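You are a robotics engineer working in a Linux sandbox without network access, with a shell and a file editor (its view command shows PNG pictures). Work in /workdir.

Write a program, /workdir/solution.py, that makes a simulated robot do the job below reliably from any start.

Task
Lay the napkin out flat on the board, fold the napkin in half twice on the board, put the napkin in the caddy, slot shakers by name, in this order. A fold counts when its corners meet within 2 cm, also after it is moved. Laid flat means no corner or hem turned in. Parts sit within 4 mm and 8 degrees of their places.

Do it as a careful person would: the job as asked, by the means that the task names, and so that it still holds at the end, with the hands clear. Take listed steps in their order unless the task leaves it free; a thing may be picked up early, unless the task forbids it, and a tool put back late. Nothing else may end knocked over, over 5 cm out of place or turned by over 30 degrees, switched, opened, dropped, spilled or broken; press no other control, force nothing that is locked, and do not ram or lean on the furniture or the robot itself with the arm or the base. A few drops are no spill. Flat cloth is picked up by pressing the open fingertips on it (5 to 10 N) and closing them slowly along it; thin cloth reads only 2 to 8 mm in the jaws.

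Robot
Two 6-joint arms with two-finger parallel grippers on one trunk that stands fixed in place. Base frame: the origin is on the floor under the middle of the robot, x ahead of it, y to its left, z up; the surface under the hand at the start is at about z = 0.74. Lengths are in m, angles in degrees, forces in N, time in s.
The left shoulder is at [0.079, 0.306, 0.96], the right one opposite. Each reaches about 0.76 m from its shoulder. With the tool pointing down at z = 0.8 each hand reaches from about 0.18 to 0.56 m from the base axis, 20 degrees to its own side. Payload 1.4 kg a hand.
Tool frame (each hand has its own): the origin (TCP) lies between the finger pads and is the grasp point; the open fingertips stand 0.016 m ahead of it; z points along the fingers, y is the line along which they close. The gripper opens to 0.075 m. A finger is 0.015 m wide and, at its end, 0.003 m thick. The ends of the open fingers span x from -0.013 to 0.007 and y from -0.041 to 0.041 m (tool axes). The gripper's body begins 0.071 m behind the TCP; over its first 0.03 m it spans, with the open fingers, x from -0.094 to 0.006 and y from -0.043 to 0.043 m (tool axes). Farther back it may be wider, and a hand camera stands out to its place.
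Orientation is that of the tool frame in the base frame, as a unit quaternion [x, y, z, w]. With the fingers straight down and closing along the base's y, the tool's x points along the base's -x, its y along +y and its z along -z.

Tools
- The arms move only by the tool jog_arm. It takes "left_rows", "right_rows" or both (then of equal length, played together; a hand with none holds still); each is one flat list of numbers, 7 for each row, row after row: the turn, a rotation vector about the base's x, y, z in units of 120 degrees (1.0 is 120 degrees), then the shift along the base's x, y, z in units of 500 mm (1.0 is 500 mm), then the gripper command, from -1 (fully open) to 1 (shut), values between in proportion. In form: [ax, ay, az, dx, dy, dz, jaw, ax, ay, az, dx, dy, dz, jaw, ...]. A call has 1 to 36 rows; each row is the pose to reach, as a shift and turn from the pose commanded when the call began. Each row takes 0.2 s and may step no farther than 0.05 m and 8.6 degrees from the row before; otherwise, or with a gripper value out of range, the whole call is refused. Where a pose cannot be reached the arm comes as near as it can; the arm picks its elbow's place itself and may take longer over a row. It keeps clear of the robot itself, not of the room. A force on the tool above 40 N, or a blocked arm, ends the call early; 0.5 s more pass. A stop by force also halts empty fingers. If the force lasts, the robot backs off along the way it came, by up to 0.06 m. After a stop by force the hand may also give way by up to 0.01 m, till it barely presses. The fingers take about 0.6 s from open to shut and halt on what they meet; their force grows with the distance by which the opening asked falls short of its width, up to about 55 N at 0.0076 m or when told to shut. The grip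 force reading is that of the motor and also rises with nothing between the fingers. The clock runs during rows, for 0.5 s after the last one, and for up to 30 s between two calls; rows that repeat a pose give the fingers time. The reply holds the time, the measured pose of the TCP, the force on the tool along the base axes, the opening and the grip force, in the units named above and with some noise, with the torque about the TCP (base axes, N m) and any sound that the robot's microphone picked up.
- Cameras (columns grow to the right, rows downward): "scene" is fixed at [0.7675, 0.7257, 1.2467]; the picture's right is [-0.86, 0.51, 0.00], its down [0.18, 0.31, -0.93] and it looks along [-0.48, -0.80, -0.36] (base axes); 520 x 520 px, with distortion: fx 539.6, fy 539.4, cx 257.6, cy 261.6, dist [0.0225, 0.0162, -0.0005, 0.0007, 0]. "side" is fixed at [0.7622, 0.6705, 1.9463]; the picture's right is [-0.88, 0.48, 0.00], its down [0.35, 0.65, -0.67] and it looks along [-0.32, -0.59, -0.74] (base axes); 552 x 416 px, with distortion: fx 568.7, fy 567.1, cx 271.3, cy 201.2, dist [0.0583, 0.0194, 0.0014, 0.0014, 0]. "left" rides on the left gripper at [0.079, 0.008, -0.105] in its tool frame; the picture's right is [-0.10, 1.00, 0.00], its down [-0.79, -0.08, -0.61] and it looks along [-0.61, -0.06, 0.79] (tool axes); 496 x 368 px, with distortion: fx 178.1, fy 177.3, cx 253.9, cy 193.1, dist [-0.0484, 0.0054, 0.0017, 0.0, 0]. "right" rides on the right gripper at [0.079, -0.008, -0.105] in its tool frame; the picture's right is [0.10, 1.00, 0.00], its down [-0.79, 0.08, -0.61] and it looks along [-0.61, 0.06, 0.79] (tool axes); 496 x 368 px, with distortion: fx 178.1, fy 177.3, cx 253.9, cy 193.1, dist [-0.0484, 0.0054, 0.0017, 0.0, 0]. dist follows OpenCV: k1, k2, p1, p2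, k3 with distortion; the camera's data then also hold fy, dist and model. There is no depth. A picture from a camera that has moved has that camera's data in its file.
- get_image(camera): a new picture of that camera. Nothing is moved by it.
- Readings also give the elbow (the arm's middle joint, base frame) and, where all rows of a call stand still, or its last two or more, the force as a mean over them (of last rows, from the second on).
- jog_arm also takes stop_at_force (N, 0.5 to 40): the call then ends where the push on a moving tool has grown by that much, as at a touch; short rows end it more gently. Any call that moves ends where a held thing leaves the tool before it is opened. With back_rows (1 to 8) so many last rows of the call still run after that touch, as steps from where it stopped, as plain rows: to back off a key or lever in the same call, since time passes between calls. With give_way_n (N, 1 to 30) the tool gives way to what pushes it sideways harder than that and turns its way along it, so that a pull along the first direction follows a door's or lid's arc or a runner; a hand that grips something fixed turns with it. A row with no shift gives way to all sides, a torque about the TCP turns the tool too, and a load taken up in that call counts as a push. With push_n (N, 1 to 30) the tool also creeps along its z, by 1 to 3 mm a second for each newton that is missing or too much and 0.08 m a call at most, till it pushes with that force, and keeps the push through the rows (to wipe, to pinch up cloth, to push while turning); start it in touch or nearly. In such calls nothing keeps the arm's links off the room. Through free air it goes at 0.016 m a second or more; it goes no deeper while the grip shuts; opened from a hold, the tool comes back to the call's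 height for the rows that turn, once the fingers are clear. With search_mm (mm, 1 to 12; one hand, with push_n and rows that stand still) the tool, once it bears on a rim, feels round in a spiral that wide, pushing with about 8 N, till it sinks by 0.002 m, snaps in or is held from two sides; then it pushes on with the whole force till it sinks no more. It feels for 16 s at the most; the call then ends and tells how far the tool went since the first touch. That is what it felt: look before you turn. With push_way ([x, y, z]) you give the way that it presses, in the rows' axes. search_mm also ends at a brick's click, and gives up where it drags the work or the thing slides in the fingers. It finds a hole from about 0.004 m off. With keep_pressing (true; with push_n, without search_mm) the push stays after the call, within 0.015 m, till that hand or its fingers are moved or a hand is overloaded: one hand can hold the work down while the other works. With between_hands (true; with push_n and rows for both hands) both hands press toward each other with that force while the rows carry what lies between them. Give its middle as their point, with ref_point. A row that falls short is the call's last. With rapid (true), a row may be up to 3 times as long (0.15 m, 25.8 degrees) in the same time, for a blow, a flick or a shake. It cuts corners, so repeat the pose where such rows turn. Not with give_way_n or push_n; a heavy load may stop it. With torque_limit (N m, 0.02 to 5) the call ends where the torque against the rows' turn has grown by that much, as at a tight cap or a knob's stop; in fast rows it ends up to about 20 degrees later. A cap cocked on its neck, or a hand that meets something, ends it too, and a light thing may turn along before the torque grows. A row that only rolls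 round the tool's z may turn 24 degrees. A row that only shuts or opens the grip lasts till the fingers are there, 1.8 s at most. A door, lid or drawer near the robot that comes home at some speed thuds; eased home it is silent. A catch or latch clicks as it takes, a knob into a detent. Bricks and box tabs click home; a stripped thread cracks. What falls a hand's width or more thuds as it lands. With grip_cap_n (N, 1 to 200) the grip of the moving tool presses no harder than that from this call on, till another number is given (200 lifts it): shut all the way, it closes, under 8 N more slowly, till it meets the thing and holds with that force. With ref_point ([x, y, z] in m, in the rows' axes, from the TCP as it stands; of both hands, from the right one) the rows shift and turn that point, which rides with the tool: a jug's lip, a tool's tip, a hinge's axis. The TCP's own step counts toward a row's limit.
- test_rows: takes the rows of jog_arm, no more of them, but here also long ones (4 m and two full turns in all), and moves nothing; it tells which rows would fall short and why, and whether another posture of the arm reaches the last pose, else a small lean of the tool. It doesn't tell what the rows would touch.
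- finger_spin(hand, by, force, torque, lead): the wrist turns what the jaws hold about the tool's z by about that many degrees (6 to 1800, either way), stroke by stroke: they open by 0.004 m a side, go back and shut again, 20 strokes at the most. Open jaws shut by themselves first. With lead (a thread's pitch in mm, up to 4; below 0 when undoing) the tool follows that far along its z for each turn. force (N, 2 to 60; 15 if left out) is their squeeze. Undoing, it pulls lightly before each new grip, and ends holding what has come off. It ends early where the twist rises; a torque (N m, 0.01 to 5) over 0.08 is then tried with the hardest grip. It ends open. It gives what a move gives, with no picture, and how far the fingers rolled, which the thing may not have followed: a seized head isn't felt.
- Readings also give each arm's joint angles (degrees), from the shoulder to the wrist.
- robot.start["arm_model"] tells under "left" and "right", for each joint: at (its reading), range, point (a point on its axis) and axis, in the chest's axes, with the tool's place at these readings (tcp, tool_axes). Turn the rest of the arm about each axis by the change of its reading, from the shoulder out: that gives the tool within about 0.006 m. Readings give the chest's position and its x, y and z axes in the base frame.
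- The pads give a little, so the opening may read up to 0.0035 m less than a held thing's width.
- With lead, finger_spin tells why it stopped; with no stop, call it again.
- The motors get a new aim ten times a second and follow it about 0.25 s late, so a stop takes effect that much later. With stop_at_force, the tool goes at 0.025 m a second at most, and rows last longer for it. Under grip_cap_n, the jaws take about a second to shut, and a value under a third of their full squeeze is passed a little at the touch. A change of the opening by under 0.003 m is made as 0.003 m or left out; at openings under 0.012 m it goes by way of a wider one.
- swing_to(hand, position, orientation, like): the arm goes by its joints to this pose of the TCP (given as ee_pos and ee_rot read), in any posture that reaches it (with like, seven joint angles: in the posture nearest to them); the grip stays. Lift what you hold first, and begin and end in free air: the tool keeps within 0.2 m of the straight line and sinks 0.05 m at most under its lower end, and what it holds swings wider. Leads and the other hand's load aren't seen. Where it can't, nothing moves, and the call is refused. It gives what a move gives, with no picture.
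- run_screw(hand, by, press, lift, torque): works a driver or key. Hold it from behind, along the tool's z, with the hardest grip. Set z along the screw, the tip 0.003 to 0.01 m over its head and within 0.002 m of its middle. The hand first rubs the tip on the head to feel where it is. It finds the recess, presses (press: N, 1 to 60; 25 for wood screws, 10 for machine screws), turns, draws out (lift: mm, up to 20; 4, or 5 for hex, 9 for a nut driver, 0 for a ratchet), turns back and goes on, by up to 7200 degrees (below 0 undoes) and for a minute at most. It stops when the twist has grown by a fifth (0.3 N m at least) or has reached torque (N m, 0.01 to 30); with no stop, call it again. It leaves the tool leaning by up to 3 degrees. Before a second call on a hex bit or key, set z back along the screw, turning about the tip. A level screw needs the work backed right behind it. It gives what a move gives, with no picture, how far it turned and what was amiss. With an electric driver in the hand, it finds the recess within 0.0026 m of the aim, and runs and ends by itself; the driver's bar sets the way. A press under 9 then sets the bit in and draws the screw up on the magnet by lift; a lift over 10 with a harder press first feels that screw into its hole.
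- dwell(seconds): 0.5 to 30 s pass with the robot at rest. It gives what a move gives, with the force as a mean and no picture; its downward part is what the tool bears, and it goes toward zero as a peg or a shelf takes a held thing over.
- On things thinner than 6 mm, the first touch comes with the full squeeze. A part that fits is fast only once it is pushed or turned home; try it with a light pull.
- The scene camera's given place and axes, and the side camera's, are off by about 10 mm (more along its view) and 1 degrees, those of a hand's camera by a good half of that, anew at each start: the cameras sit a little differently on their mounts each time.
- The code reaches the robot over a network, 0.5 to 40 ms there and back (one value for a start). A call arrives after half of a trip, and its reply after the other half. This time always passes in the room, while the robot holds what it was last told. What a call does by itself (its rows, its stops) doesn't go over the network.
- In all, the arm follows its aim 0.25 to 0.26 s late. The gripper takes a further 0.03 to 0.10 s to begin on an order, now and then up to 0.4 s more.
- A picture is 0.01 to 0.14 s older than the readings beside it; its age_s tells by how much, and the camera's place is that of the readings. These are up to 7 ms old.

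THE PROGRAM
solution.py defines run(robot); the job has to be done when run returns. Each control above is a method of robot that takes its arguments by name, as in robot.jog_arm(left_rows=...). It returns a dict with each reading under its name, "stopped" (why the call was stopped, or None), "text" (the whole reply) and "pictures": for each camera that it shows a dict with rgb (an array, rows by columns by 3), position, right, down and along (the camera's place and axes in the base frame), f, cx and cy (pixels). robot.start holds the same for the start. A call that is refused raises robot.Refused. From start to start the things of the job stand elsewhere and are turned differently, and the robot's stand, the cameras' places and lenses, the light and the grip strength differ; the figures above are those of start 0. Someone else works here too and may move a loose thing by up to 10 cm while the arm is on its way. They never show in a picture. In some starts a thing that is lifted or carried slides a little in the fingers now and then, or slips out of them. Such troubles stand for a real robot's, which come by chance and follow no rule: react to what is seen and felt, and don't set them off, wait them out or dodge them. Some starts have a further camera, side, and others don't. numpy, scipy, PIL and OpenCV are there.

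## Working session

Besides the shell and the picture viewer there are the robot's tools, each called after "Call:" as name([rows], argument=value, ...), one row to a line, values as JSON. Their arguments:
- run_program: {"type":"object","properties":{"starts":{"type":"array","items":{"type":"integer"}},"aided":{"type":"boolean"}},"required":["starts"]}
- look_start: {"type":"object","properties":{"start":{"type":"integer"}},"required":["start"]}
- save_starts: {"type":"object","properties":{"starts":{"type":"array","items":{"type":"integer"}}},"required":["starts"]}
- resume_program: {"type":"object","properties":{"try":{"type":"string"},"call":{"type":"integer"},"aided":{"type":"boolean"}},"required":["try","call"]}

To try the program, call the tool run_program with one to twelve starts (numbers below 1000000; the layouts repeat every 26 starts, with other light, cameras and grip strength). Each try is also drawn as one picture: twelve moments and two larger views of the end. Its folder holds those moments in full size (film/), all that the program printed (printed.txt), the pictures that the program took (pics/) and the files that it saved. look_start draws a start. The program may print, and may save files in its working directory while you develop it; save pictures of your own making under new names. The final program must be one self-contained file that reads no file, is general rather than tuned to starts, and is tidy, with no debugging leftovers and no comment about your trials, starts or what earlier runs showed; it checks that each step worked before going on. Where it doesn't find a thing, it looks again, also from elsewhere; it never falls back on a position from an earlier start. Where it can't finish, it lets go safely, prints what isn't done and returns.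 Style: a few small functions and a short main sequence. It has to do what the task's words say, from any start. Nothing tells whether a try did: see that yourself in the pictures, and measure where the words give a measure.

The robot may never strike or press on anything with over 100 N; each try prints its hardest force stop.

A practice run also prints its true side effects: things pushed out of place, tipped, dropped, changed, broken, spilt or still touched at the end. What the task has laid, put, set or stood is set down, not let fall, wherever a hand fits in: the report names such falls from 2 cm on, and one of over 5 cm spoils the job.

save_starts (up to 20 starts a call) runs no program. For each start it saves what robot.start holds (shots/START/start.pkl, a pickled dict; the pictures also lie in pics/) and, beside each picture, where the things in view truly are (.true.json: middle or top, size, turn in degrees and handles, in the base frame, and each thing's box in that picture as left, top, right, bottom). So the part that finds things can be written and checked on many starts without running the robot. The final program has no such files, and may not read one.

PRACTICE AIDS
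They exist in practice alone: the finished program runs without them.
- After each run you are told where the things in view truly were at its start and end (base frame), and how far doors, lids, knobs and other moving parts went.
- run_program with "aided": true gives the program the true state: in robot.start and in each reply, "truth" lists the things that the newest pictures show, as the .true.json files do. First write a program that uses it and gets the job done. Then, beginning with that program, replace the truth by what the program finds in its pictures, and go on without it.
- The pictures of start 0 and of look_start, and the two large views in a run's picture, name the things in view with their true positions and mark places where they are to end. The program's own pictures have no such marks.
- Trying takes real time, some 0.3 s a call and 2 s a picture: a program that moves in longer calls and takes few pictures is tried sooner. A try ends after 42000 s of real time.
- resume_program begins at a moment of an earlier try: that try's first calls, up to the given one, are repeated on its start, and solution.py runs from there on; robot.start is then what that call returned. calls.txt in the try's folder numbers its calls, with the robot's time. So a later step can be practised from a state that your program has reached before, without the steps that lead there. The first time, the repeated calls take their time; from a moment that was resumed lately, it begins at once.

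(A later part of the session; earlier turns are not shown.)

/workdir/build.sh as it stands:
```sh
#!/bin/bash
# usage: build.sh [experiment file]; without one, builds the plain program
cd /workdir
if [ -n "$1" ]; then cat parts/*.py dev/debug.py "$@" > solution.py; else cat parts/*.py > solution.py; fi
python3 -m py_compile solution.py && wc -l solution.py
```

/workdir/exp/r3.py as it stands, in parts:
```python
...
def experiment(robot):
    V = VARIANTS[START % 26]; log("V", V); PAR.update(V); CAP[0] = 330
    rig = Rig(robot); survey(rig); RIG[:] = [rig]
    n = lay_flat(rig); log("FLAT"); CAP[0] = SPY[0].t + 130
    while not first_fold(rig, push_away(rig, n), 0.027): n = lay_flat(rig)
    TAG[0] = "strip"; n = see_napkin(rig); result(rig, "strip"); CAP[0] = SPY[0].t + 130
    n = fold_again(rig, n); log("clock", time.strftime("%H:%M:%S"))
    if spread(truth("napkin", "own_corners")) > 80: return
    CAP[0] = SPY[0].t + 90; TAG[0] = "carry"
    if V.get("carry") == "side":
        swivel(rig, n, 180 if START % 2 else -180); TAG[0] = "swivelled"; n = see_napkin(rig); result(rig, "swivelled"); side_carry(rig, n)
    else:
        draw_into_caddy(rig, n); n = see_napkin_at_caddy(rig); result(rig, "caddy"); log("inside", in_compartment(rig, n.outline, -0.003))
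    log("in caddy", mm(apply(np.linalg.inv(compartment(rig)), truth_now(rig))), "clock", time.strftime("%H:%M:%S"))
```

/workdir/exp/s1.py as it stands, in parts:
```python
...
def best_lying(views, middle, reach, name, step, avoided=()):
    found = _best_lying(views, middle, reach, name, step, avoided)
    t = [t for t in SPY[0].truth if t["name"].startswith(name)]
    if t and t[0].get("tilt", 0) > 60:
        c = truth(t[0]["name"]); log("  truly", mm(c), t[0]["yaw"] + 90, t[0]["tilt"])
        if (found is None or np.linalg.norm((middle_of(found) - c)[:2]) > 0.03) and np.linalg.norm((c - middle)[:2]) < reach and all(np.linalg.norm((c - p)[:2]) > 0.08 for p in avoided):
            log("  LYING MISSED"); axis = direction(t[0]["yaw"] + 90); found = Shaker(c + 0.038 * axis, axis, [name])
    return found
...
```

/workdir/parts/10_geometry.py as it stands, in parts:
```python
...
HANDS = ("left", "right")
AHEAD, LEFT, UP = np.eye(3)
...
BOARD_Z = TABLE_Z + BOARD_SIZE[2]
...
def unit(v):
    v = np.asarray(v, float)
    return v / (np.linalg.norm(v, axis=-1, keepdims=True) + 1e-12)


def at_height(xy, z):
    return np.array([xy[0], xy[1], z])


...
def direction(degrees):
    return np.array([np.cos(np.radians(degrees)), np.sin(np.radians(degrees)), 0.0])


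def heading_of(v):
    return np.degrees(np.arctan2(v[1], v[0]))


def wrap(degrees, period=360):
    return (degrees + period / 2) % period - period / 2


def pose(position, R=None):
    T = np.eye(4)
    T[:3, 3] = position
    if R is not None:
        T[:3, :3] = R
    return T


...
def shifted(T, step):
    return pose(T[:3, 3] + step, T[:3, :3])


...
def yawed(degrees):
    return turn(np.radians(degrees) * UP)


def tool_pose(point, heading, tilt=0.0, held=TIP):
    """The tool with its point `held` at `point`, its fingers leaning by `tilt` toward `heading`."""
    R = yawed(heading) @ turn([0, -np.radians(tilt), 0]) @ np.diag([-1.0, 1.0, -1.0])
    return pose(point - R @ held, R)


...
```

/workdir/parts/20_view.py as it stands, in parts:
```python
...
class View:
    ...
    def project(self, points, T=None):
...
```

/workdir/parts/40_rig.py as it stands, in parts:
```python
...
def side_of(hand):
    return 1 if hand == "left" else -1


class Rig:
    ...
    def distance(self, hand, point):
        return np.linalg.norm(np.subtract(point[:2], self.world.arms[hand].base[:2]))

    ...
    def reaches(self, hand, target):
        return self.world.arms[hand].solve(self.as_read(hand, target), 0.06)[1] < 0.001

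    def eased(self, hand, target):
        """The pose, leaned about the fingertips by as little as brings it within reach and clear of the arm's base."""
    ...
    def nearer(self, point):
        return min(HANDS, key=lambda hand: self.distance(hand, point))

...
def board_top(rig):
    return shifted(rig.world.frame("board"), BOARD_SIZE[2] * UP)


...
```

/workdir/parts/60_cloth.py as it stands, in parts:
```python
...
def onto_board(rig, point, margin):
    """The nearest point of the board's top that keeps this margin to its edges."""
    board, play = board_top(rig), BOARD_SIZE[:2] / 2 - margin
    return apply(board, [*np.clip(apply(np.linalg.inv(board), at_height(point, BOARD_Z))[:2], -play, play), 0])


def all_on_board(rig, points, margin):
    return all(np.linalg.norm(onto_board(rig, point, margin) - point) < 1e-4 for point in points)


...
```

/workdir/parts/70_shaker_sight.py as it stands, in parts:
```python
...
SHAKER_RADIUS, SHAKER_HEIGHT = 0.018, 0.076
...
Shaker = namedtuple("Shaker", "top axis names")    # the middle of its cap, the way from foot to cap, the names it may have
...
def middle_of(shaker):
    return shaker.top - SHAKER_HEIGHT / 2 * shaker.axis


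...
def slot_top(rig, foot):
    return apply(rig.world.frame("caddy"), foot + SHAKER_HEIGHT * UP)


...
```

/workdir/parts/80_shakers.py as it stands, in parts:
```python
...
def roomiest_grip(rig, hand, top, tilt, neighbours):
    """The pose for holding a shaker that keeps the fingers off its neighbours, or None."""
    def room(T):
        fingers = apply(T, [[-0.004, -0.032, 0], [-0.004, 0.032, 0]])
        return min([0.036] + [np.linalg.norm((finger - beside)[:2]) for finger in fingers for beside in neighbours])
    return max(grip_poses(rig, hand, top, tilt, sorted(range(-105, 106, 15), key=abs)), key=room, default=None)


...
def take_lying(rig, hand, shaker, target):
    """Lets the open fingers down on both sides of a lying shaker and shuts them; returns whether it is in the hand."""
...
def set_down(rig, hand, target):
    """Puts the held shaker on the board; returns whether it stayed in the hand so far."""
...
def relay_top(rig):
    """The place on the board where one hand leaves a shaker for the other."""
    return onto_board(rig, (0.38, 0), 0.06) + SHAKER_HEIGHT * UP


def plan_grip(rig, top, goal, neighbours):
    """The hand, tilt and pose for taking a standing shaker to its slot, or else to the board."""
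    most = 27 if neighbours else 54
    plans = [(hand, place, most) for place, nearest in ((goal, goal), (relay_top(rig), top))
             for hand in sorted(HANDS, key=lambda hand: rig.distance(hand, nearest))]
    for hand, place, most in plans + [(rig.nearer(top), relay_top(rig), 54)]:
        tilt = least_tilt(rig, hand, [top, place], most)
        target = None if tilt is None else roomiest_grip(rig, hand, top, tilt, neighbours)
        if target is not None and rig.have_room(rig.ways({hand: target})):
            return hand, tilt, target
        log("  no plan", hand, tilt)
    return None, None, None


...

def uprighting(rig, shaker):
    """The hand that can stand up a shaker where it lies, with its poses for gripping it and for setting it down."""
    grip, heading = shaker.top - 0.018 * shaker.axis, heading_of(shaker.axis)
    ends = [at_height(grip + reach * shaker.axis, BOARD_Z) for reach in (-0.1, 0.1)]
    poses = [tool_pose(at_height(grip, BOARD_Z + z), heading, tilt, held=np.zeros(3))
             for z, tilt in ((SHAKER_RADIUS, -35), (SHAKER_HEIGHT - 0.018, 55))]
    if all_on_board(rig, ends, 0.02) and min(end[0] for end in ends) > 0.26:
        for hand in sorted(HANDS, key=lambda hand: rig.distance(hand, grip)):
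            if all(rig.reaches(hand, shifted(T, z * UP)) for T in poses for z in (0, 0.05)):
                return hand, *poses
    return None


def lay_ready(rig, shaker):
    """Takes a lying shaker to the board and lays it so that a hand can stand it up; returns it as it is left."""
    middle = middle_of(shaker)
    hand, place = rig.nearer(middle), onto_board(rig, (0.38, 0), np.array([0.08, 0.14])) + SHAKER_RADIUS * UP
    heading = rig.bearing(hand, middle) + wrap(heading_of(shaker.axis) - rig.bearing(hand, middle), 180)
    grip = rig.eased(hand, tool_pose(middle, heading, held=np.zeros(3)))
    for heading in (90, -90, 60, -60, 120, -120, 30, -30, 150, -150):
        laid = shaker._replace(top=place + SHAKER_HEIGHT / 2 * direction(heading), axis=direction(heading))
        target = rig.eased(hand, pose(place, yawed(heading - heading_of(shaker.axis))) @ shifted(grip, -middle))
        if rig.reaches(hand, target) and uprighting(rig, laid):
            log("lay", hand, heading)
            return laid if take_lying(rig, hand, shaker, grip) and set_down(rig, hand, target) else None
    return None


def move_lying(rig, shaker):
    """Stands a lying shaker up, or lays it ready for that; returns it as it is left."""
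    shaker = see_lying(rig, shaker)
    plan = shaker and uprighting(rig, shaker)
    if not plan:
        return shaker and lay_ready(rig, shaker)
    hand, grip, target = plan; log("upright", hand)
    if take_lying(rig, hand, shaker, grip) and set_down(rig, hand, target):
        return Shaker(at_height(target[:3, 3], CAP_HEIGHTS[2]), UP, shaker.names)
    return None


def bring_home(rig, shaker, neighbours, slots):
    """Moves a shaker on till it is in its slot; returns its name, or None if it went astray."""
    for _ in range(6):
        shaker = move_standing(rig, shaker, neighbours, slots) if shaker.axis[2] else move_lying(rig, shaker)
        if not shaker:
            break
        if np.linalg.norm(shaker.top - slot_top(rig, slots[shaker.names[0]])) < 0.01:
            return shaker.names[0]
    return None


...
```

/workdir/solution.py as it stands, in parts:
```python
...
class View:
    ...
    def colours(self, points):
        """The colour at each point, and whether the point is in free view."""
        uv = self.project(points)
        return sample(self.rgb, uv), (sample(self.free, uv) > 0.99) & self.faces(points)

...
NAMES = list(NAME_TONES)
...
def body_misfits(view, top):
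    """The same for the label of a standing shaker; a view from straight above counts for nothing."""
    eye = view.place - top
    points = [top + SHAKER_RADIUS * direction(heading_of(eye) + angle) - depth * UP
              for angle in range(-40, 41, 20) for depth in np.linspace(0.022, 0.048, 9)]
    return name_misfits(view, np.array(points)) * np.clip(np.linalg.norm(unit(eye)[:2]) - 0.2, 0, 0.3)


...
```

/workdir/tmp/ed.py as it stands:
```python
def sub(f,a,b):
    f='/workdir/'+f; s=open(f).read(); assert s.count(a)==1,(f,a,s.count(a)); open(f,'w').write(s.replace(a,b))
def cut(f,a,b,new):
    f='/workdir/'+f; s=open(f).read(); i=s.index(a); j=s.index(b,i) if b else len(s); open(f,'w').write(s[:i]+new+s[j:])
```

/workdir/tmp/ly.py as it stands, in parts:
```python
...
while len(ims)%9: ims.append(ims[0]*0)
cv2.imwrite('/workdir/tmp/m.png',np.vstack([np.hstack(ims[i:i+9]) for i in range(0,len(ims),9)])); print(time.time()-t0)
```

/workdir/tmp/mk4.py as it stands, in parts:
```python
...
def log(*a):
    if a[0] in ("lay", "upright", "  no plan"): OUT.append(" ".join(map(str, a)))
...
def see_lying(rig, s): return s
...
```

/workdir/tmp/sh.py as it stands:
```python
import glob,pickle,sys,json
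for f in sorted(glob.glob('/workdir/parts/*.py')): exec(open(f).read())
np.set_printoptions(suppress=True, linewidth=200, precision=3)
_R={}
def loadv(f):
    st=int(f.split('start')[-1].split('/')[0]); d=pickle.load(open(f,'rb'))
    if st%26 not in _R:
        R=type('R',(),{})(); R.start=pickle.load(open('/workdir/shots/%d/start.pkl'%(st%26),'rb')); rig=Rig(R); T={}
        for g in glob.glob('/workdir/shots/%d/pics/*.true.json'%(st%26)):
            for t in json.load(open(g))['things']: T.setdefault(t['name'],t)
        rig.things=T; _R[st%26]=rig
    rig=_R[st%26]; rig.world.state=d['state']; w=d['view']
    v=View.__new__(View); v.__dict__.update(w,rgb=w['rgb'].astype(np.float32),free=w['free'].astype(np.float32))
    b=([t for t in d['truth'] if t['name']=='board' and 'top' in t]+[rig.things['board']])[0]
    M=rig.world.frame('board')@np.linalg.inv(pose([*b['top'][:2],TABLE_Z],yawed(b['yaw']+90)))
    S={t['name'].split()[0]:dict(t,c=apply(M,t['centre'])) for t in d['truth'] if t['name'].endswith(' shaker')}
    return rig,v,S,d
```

```bash
cd /workdir; python3 - <<'EOF'
exec(open('/workdir/tmp/ed.py').read())
f='parts/80_shakers.py'
sub(f,'''        if np.linalg.norm(shaker.top - slot_top(rig, slots[shaker.names[0]])) < 0.01:
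            return shaker.names[0]
''','''        if np.linalg.norm(shaker.top - slot_top(rig, slots[shaker.names[0]])) < 0.01:
            return shaker.names[0]
        neighbours = []
''')
cut(f,'def lay_ready','def move_lying','''def lay_ready(rig, shaker):
    """Takes a lying shaker to the board and lays it so that a hand can stand it up; returns it as it is left."""
    middle, board = middle_of(shaker), board_top(rig)[:3, 3]
    hand = rig.nearer(middle)
    bearing = rig.bearing(hand, middle)
    grip = rig.eased(hand, tool_pose(middle, bearing + wrap(heading_of(shaker.axis) - bearing, 180), held=np.zeros(3)))
    for y in np.array([0.12, -0.12]) * side_of(rig.nearer(board)):
        place = onto_board(rig, (0.37, y), np.array([0.07, 0.135])) + SHAKER_RADIUS * UP
        for heading in (90, -90, 60, -60, 120, -120, 30, -30, 150, -150):
            laid = shaker._replace(top=place + SHAKER_HEIGHT / 2 * direction(heading), axis=direction(heading))
            target = rig.eased(hand, pose(place, yawed(heading - heading_of(shaker.axis))) @ shifted(grip, -middle))
            if rig.reaches(hand, target) and uprighting(rig, laid):
                log("lay", hand, heading, round(np.degrees(np.arccos(-target[2, 2]))))
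                return laid if take_lying(rig, hand, shaker, grip) and set_down(rig, hand, target) else None
    return None


''')
sub(f,'        log("  no plan", hand, tilt)\n','        if target is not None: log("  no room", hand, tilt)\n')
EOF
python3 tmp/mk4.py 0 1 2 3 4 5 6 7 9 10 11 12 13 14 15 19 21 22 23 | sed 's/upright/up/g; s/left/L/g; s/right/R/g'
```

```text
0 181s cpu 4 |che l18 r9  |chi r12  |bas l12 r18  |gar r24  |fen l12 r30 
    lying |che FAIL |chi FAIL |bas lay L -60 18 up R r18  |gar lay L -60 18 up R r24  |fen lay L -60 18 up R r30 
1 211s cpu 5 |che l9 r24  |chi l0 r24  |bas l33 r27  |gar l0 r27  |fen l0 r30 
    lying |che FAIL |chi FAIL |bas FAIL |gar FAIL |fen FAIL
2 211s cpu 5 |che l24 r27  |chi l0 r27  |bas l21 r24  |gar l0 r24  |fen l0 r27 
    lying |che lay L 60 15 up L r27  |chi lay L 60 0 up L r27  |bas lay L 60 12 up L r24  |gar lay L 60 0 up L r24  |fen lay L 60 0 up L r27 
3 195s cpu 5 |che l9 r15  |chi l0 r15  |bas l0 r18  |gar r24  |fen l0 r24 
    lying |che lay L -60 12 up R r15  |chi lay L -60 12 up R r15  |bas lay L 90 9 up R r18  |gar lay L 90 9 up R r21  |fen lay L 90 9 up R r24 
4 131s cpu 2 |che r18  |chi r18  |bas r27  |gar r15  |fen r24 
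    lying |che lay L -60 15 up R r0  |chi lay L -60 15 up R r3  |bas FAIL |gar lay L -60 15 up R r15  |fen FAIL
5 151s cpu 3 |che l9  |chi l9  |bas l24  |gar l24  |fen l9 r33 
    lying |che lay L 60 0 up L l3  |chi lay L 60 0 up L l9  |bas lay L 60 15 up L r51  |gar lay L 60 0 up L r51  |fen lay L 60 3 up L r51 
6 211s cpu 6 |che l3 r27  |chi l0 r27  |bas l24 r30  |gar l0 r33  |fen l0 r39 
    lying |che FAIL |chi FAIL |bas lay L -60 19 up R r30  |gar lay L -60 15 up R r33  |fen FAIL
7 212s cpu 5 |che l0 r3  |chi l0 r3  |bas l0 r3  |gar l0 r6  |fen l0 r9 
    lying |che lay L 120 3 up R r3  |chi lay L 120 3 up R r3  |bas lay L -30 3 up R r3  |gar lay L -30 3 up R r6  |fen lay L 120 3 up R r9 
9 212s cpu 5 |che l0 r21  |chi l0 r18  |bas l9 r15  |gar l0 r15  |fen l0 r12 
    lying |che lay L -90 0 up L r21  |chi lay L -90 0 up L r18  |bas lay L -90 11 up L r15  |gar lay L -90 0 up L r15  |fen lay L -90 0 up L r12 
10 196s cpu 4 |che l0 r3  |chi l0 r6  |bas l9 r9  |gar r21  |fen l0 r18 
    lying |che lay L -60 12 up R r3  |chi lay L -60 12 up R r6  |bas lay L 90 10 up R r9  |gar lay L -60 12 up R r12  |fen lay L -60 12 up R r18 
11 211s cpu 5 |che l33 r27  |chi l0 r27  |bas l24 r30  |gar l0 r33  |fen l9 r39 
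    lying |che lay L -60 24 up R r27  |chi FAIL |bas lay L -60 18 up R r30  |gar lay L -60 12 up R r33  |fen FAIL
12 215s cpu 6 |che l36 r30  |chi l9 r33  |bas l33 r39  |gar l9 r45  |fen l9 r51 
    lying |che lay L -60 30 up R r30  |chi FAIL |bas lay L -60 26 up R r39  |gar FAIL |fen lay L -60 18 up R r51 
13 216s cpu 5 |che l36 r24  |chi l18 r30  |bas l18 r33  |gar l18 r42  |fen l18 r48 
    lying |che FAIL |chi FAIL |bas lay L -60 24 up R r33  |gar FAIL |fen FAIL
14 213s cpu 5 |che l0 r15  |chi l0 r9  |bas l6 r6  |gar l0 r6  |fen l0 r6 
    lying |che lay L 60 0 up L r24  |chi lay L 60 0 up L r24  |bas lay L 60 0 up L r24  |gar lay L 60 0 up L r24  |fen lay L 60 0 up L r24 
15 212s cpu 6 |che l24 r24  |chi l0 r24  |bas l27 r27  |gar l0 r27  |fen l0 r30 
    lying |che FAIL |chi FAIL |bas FAIL |gar FAIL |fen FAIL
19 213s cpu 6 |che l0 r15  |chi l0 r15  |bas l24 r15  |gar l0 r15  |fen l0 r18 
    lying |che lay L -120 0 up L r15  |chi lay L -120 0 up L r15  |bas lay L -120 21 up L r15  |gar lay L -120 0 up L r15  |fen lay L -120 0 up L r18 
21 198s cpu 5 |che l0 r0  |chi l-24 r0  |bas l0 r0  |gar r18  |fen l0 r3 
    lying |che lay L -60 12 up R r0  |chi lay L 90 17 up R r0  |bas lay L 90 9 up R r0  |gar lay L -60 18 up R r0  |fen lay L 90 9 up R r3 
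22 195s cpu 5 |che l9 r15  |chi l0 r18  |bas l9 r21  |gar r24  |fen l0 r27 
    lying |che lay L -60 12 up R r15  |chi lay L 90 9 up R r18  |bas lay L -60 12 up R r21  |gar lay L -60 12 up R r24  |fen lay L -60 12 up R r27 
23 147s cpu 3 |che r3  |chi r9  |bas r15  |gar r24  |fen l18 r30 
    lying |che lay L -60 24 up R r3  |chi lay L -60 24 up R r9  |bas lay L -60 24 up R r15  |gar lay L -60 24 up R r24  |fen lay L -60 24 up R r30 
```

```bash
cd /workdir; python3 - <<'EOF'
exec(open('/workdir/tmp/ed.py').read())
f='parts/80_shakers.py'
cut(f,'def uprighting','def bring_home','''def uprighting(rig, shaker):
    """The hand that can stand up a shaker lying on the board, with its poses for gripping it and for setting it down."""
    held = at_height(shaker.top - 0.018 * shaker.axis, BOARD_Z)
    grip = tool_pose(held + SHAKER_RADIUS * UP, heading_of(shaker.axis), -35, held=np.zeros(3))
    low_parts = [held - 0.03 * shaker.axis, held, held + 0.1 * shaker.axis]
    if all_on_board(rig, low_parts, 0.015) and low_parts[2][0] > 0.26:
        for hand in sorted(HANDS, key=lambda hand: rig.distance(hand, held)):
            if all(rig.reaches(hand, shifted(grip, z * UP)) for z in (0, 0.05)):
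                target = roomiest_grip(rig, hand, relay_top(rig) - 0.006 * UP, 55, [])
                if target is not None:
                    return hand, grip, target
    return None


def lay_ready(rig, shaker):
    """Takes a lying shaker to the board and lays it so that a hand can stand it up; returns it as it is left."""
    middle = middle_of(shaker)
    hand = rig.nearer(middle)
    bearing = rig.bearing(hand, middle)
    grip = rig.eased(hand, tool_pose(middle, bearing + wrap(heading_of(shaker.axis) - bearing, 180), held=np.zeros(3)))
    for y in (0, 0.1, -0.1):
        place = onto_board(rig, (0.36, y), 0.08) + SHAKER_RADIUS * UP
        for heading in range(-165, 181, 15):
            laid = shaker._replace(top=place + SHAKER_HEIGHT / 2 * direction(heading), axis=direction(heading))
            target = pose(place, yawed(heading - heading_of(shaker.axis))) @ shifted(grip, -middle)
            if abs(wrap(heading_of(-target[:3, 0]) - rig.bearing(hand, place))) < 105 and all(
                    uprighting(rig, laid._replace(axis=direction(heading + play))) for play in (-10, 10)):
                target = rig.eased(hand, target); log("lay", hand, y, heading, round(np.degrees(np.arccos(-target[2, 2]))))
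                return laid if take_lying(rig, hand, shaker, grip) and set_down(rig, hand, target) else None
    return None


def move_lying(rig, shaker):
    """Stands a lying shaker up, or lays it ready for that; returns it as it is left."""
    shaker = see_lying(rig, shaker)
    plan = shaker and uprighting(rig, shaker)
    if not plan:
        return shaker and lay_ready(rig, shaker)
    hand, grip, target = plan; log("upright", hand)
    stood = take_lying(rig, hand, shaker, grip) and set_down(rig, hand, target)
    return Shaker(relay_top(rig), UP, shaker.names) if stood else None


''')
EOF
python3 tmp/mk4.py 0 1 2 3 4 5 6 7 9 10 11 12 13 14 15 19 21 22 23 | sed 's/upright/up/g; s/left/L/g; s/right/R/g' | grep lying
```

```text
    lying |che FAIL |chi FAIL |bas lay L 0 -90 6 up R r18  |gar lay L 0 -90 6 up R r24  |fen lay L 0 -90 6 up R r30 
    lying |che lay L 0 -75 6 up R r24  |chi lay L 0 60 0 up L r24  |bas lay L 0 60 16 up L r27  |gar lay L 0 60 0 up L r27  |fen lay L 0 -75 0 up R r30 
    lying |che lay L 0 60 15 up L r27  |chi lay L 0 60 0 up L r27  |bas lay L 0 60 12 up L r24  |gar lay L 0 60 0 up L r24  |fen lay L 0 60 0 up L r27 
    lying |che lay L 0 -75 0 up R r15  |chi lay L 0 -75 0 up R r15  |bas lay L 0 45 0 up L r18  |gar lay L 0 45 0 up L r21  |fen lay L 0 45 0 up L r24 
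    lying |che lay L 0 -75 3 up R r0  |chi lay L 0 -75 3 up R r3  |bas FAIL |gar lay L 0 -75 3 up R r15  |fen FAIL
    lying |che lay L 0 75 0 up L l3  |chi lay L 0 45 0 up L l9  |bas lay L 0 45 15 up L r33  |gar lay L 0 75 0 up L r33  |fen lay L 0 75 3 up L r33 
    lying |che FAIL |chi FAIL |bas lay L 0 -75 15 up R r30  |gar lay L 0 -75 0 up R r33  |fen FAIL
    lying |che lay L 0 -135 0 up L r3  |chi lay L 0 -135 0 up L r3  |bas lay L 0 -135 0 up L r3  |gar lay L 0 -135 0 up L r6  |fen lay L 0 -135 0 up L r9 
    lying |che lay L 0 45 0 up L r21  |chi lay L 0 45 0 up L r18  |bas lay L 0 45 3 up L r15  |gar lay L 0 45 0 up L r15  |fen lay L 0 45 0 up L r12 
    lying |che lay L 0 -135 0 up L r3  |chi lay L 0 -135 0 up L r6  |bas lay L 0 -135 3 up L r9  |gar lay L 0 -135 0 up L r12  |fen lay L 0 -135 0 up L r18 
    lying |che lay L 0 -75 24 up R r27  |chi lay L -0.1 60 6 up L r27  |bas lay L 0 -75 18 up R r30  |gar lay L 0 -75 0 up R r33  |fen lay L -0.1 60 6 up L r39 
    lying |che lay L 0 -75 26 up R r30  |chi FAIL |bas lay L 0 -75 24 up R r39  |gar FAIL |fen lay L 0 -75 9 up R r51 
    lying |che FAIL |chi FAIL |bas lay L 0 -90 12 up R r33  |gar FAIL |fen FAIL
    lying |che lay L 0 45 0 up L r15  |chi lay L 0 45 0 up L r9  |bas lay L 0 45 0 up L r6  |gar lay L 0 45 0 up L r6  |fen lay L 0 45 0 up L r6 
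    lying |che lay L 0 60 15 up L r24  |chi lay L 0 -75 0 up R r24  |bas lay L 0 60 21 up L r27  |gar lay L 0 -75 0 up R r27  |fen lay L 0 60 0 up L r30 
    lying |che lay L 0 45 0 up L r15  |chi lay L 0 45 0 up L r15  |bas lay L 0 -75 21 up R r15  |gar lay L 0 -75 0 up R r15  |fen lay L 0 45 0 up L r18 
    lying |che lay L 0 -135 0 up L r0  |chi lay L 0 -135 20 up L r0  |bas lay L 0 -135 0 up L r0  |gar lay L 0 -135 20 up L r0  |fen lay L 0 -135 0 up L r3 
    lying |che lay L 0 -75 0 up R r15  |chi lay L -0.1 60 0 up L r18  |bas lay L 0 -75 6 up R r21  |gar lay L 0 -75 0 up R r24  |fen lay L 0 -75 0 up R r27 
    lying |che lay L 0 -90 12 up R r3  |chi lay L 0 -90 12 up R r9  |bas lay L 0 -90 12 up R r15  |gar lay L 0 -90 12 up R r24  |fen lay L 0 -90 12 up R r30 
```

```bash
cd /workdir; python3 - <<'EOF'
exec(open('/workdir/tmp/ed.py').read())
f='parts/80_shakers.py'
sub(f,'''    for y in (0, 0.1, -0.1):
        place = onto_board(rig, (0.36, y), 0.08) + SHAKER_RADIUS * UP
''','''    for y in (0, -0.06, 0.06):
        place = onto_board(rig, onto_board(rig, (0.37, 0), 0.08) + y * LEFT, 0.08) + SHAKER_RADIUS * UP
''')
EOF
python3 tmp/mk4.py 0 4 6 11 12 13 23 | sed 's/upright/up/g; s/left/L/g; s/right/R/g' | grep -B1 lying | cut -c1-200
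```

```text
0 181s cpu 4 |che l18 r9  |chi r12  |bas l12 r18  |gar r24  |fen l12 r30 
    lying |che lay L -0.06 75 16 lay R 0 -60 0 up R r9  |chi lay L -0.06 75 15 lay R 0 -60 0 up R r12  |bas lay L 0 -90 6 up R r18  |gar lay L 0 -90 6 up R r24  |fen lay L 0 -90 6 up R r30 
4 131s cpu 2 |che r18  |chi r18  |bas r27  |gar r15  |fen r24 
    lying |che lay L 0 -75 6 up R r0  |chi lay L -0.06 60 12 up L r3  |bas lay L 0 -75 6 up R r9  |gar lay L -0.06 60 12 up L r15  |fen lay L 0 -75 6 up R r24 
6 211s cpu 5 |che l3 r27  |chi l0 r27  |bas l24 r30  |gar l0 r33  |fen l0 r39 
    lying |che lay L 0 -75 0 up R r27  |chi lay L 0 -75 0 up R r27  |bas lay L 0 -75 18 up R r30  |gar lay L 0 -75 0 up R r33  |fen lay L 0 -75 0 up R r39 
11 211s cpu 5 |che l33 r27  |chi l0 r27  |bas l24 r30  |gar l0 r33  |fen l9 r39 
    lying |che lay L 0 -75 21 up R r27  |chi lay L 0 -75 0 up R r27  |bas lay L -0.06 60 18 up L r30  |gar lay L -0.06 60 0 up L r33  |fen lay L -0.06 60 3 up L r39 
12 215s cpu 5 |che l36 r30  |chi l9 r33  |bas l33 r39  |gar l9 r45  |fen l9 r51 
    lying |che lay L 0 -75 30 up R r30  |chi lay L 0 -75 9 up R r33  |bas lay L -0.06 105 29 up R r39  |gar lay L -0.06 105 18 up R r45  |fen lay L -0.06 105 18 up R r51 
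13 216s cpu 5 |che l36 r24  |chi l18 r30  |bas l18 r33  |gar l18 r42  |fen l18 r48 
    lying |che lay L -0.06 75 30 up R r24  |chi lay L 0 -90 12 up R r30  |bas lay L 0 -90 12 up R r33  |gar lay L 0 -90 12 up R r42  |fen lay L -0.06 75 24 up R r48 
23 147s cpu 3 |che r3  |chi r9  |bas r15  |gar r24  |fen l18 r30 
    lying |che lay L 0 -90 12 up R r3  |chi lay L -0.06 75 24 up R r9  |bas lay L 0 -90 12 up R r15  |gar lay L 0 -90 12 up R r24  |fen lay L -0.06 75 24 up R r30 
```

```bash
cd /workdir; sed -i 's/PAR.update(V); CAP\[0\] = 330/PAR.update(V); CAP[0] = 330; WALL[0] = time.time() + 80 * 60; log("clock", time.strftime("%H:%M:%S"))/' exp/r3.py; ./build.sh exp/base.py exp/wrap.py exp/r3.py exp/s1.py; python3 - <<'EOF'
import ast,builtins
src=open('/workdir/solution.py').read(); t=ast.parse(src)
defined=set(dir(builtins))
for n in ast.walk(t):
    if isinstance(n,(ast.FunctionDef,ast.ClassDef)): defined.add(n.name)
    if isinstance(n,ast.arg): defined.add(n.arg)
    if isinstance(n,ast.Name) and isinstance(n.ctx,ast.Store): defined.add(n.id)
    if isinstance(n,ast.alias): defined.add((n.asname or n.name).split('.')[0])
    if isinstance(n,ast.ExceptHandler) and n.name: defined.add(n.name)
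print({n.id for n in ast.walk(t) if isinstance(n,ast.Name) and n.id not in defined})
EOF
python3 - <<'EOF'
exec(open('/workdir/tmp/sh.py').read())
def log(*a): print(*a)
def mm(v): return (np.asarray(v) * 1000).round().astype(int).tolist()
import time
bad=n=0
for f in sorted(glob.glob('/workdir/runs/094_start*/v*.pkl')):
    rig,v,S,d=loadv(f)
    for name,t in S.items():
        top=t['c']+0.038*UP
        if t.get('tilt',0)>5 or t['c'][2]>0.803 or t['c'][2]<0.7 or np.linalg.norm(v.place-top)>0.22 or not v.colours(top[None])[1].all(): continue
        m=body_misfits(v,top)
        if not m.any(): continue
        n+=1
        if NAMES[m.argmin()]!=name: bad+=1; print(f[18:],name,NAMES[m.argmin()],t['c'].round(3),m.round(2))
print(bad,n)
rig,v,S,d=loadv('/workdir/runs/094_start2/v357.pkl'); t0=time.time(); print(best_lying([v,v],at_height(S['basil']['c']+0.05,0.768),0.26,'basil',20,[np.array([0.3,0.3,0.8])]),S['basil']['c'],time.time()-t0)
EOF
```

```text
2039 solution.py
set()
start12/v442.pkl basil cheese [ 0.397 -0.076  0.8  ] [0.09 0.28 0.15 0.23 0.31]
start12/v444.pkl basil cheese [ 0.397 -0.076  0.8  ] [0.09 0.29 0.19 0.25 0.34]
start7/v1000.pkl fennel garlic [ 0.376 -0.004  0.8  ] [0.19 0.12 0.12 0.02 0.1 ]
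start7/v1062.pkl fennel garlic [ 0.378 -0.007  0.8  ] [0.21 0.13 0.13 0.03 0.08]
start7/v1064.pkl fennel garlic [ 0.378 -0.007  0.8  ] [0.18 0.11 0.12 0.02 0.11]
start7/v361.pkl fennel garlic [0.382 0.001 0.8  ] [0.21 0.14 0.13 0.03 0.07]
start7/v363.pkl fennel garlic [0.382 0.001 0.8  ] [0.19 0.12 0.13 0.02 0.1 ]
start7/v442.pkl fennel garlic [ 0.374 -0.01   0.8  ] [0.22 0.14 0.14 0.04 0.07]
start7/v444.pkl fennel garlic [ 0.374 -0.01   0.8  ] [0.15 0.09 0.11 0.03 0.11]
start7/v526.pkl fennel garlic [ 0.378 -0.004  0.8  ] [0.21 0.14 0.13 0.03 0.07]
start7/v528.pkl fennel garlic [ 0.378 -0.004  0.8  ] [0.17 0.11 0.12 0.03 0.12]
start7/v596.pkl fennel garlic [ 0.381 -0.001  0.8  ] [0.22 0.14 0.13 0.04 0.07]
start7/v598.pkl fennel garlic [ 0.381 -0.001  0.8  ] [0.19 0.12 0.12 0.02 0.1 ]
start7/v658.pkl fennel garlic [ 0.376 -0.003  0.8  ] [0.21 0.14 0.13 0.03 0.07]
start7/v660.pkl fennel garlic [ 0.376 -0.003  0.8  ] [0.18 0.12 0.12 0.02 0.1 ]
start7/v729.pkl fennel garlic [ 0.38  -0.004  0.8  ] [0.21 0.14 0.13 0.03 0.07]
start7/v731.pkl fennel garlic [ 0.38  -0.004  0.8  ] [0.18 0.11 0.12 0.02 0.11]
start7/v793.pkl fennel garlic [ 0.376 -0.002  0.8  ] [0.21 0.14 0.13 0.03 0.08]
start7/v795.pkl fennel garlic [ 0.376 -0.002  0.8  ] [0.18 0.11 0.12 0.02 0.11]
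start7/v865.pkl fennel garlic [ 0.379 -0.005  0.8  ] [0.22 0.14 0.14 0.04 0.07]
start7/v867.pkl fennel garlic [ 0.379 -0.005  0.8  ] [0.19 0.12 0.13 0.02 0.1 ]
start7/v928.pkl fennel garlic [ 0.377 -0.009  0.8  ] [0.21 0.13 0.13 0.03 0.08]
start7/v930.pkl fennel garlic [ 0.377 -0.008  0.8  ] [0.18 0.11 0.12 0.02 0.11]
start7/v998.pkl fennel garlic [ 0.376 -0.004  0.8  ] [0.22 0.15 0.13 0.04 0.07]
start9/v442.pkl fennel garlic [0.382 0.003 0.8  ] [0.23 0.15 0.15 0.05 0.06]
start9/v498.pkl basil cheese [0.382 0.004 0.8  ] [0.06 0.24 0.12 0.19 0.27]
start9/v500.pkl basil cheese [0.382 0.004 0.8  ] [0.05 0.24 0.12 0.18 0.27]
start9/v523.pkl basil cheese [0.379 0.003 0.8  ] [0.07 0.25 0.12 0.19 0.27]
start9/v525.pkl basil cheese [0.379 0.003 0.8  ] [0.07 0.25 0.12 0.2  0.27]
29 316
  lying basil 0.74 ([552, 444, 768], 160)
Shaker(top=array([0.516, 0.457, 0.768]), axis=array([-0.94 ,  0.342,  0.   ]), names=['basil']) [0.549 0.441 0.768] 1.1136949062347412
```

```bash
cd /workdir; python3 - <<'EOF'
exec(open('/workdir/tmp/sh.py').read())
R=[]
for f in sorted(glob.glob('/workdir/runs/094_start*/v*.pkl')):
    rig,v,S,d=loadv(f)
    for name,t in S.items():
        top=t['c']+0.038*UP
        if t.get('tilt',0)>5 or t['c'][2]>0.803 or t['c'][2]<0.7 or not v.colours(top[None])[1].all(): continue
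        m=body_misfits(v,top)
        if m.any() and name in ('fennel','basil'): R.append((t['c'][2]>0.795,np.degrees(np.arccos(unit(v.place-top)[2])),NAMES[m.argmin()]==name))
R=np.array(R)
for b in (0,1):
    print('board' if b else 'else',[(a,int(R[m,2].sum()),int(m.sum())) for a in range(10,70,5) for m in [(R[:,0]==b)&(R[:,1]>=a)&(R[:,1]<a+5)]])
EOF
```

```text
else [(10, 0, 0), (15, 0, 4), (20, 7, 7), (25, 35, 35), (30, 30, 31), (35, 31, 31), (40, 18, 18), (45, 40, 40), (50, 28, 29), (55, 33, 33), (60, 32, 32), (65, 29, 29)]
board [(10, 0, 0), (15, 0, 4), (20, 0, 0), (25, 0, 2), (30, 0, 8), (35, 0, 16), (40, 1, 6), (45, 1, 2), (50, 2, 3), (55, 1, 9), (60, 1, 1), (65, 2, 2)]
```

```bash
cd /workdir; python3 - <<'EOF'
exec(open('/workdir/tmp/sh.py').read())
ims=[]
for f in sorted(glob.glob('/workdir/runs/094_start*/v*.pkl')):
    rig,v,S,d=loadv(f)
    for name,t in S.items():
        top=t['c']+0.038*UP
        if t.get('tilt',0)>5 or not 0.795<t['c'][2]<0.803 or not v.colours(top[None])[1].all() or name not in ('fennel','basil'): continue
        if '_start7' in f and len(ims)>14: continue
        m=body_misfits(v,top); u=v.project(t['c']).astype(int); r=int(14/np.linalg.norm(v.place-top)*0.9)
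        a=np.pad(np.clip(v.rgb,0,255).astype(np.uint8),((200,200),(200,200),(0,0)))[u[1]+200-r:u[1]+200+r,u[0]+200-r:u[0]+200+r]
        im=cv2.resize(a,(170,170))[...,::-1].copy(); cv2.putText(im,'%s %s>%s %d'%(f[23:-4],name[:3],NAMES[m.argmin()][:3],np.degrees(np.arccos(unit(v.place-top)[2]))),(2,12),0,0.4,(0,255,0),1); ims.append(im)
ims=ims[:32]
while len(ims)%8: ims.append(ims[0]*0)
cv2.imwrite('/workdir/tmp/m.png',np.vstack([np.hstack(ims[i:i+8]) for i in range(0,len(ims),8)]))
EOF
```

```text
(no output)
```

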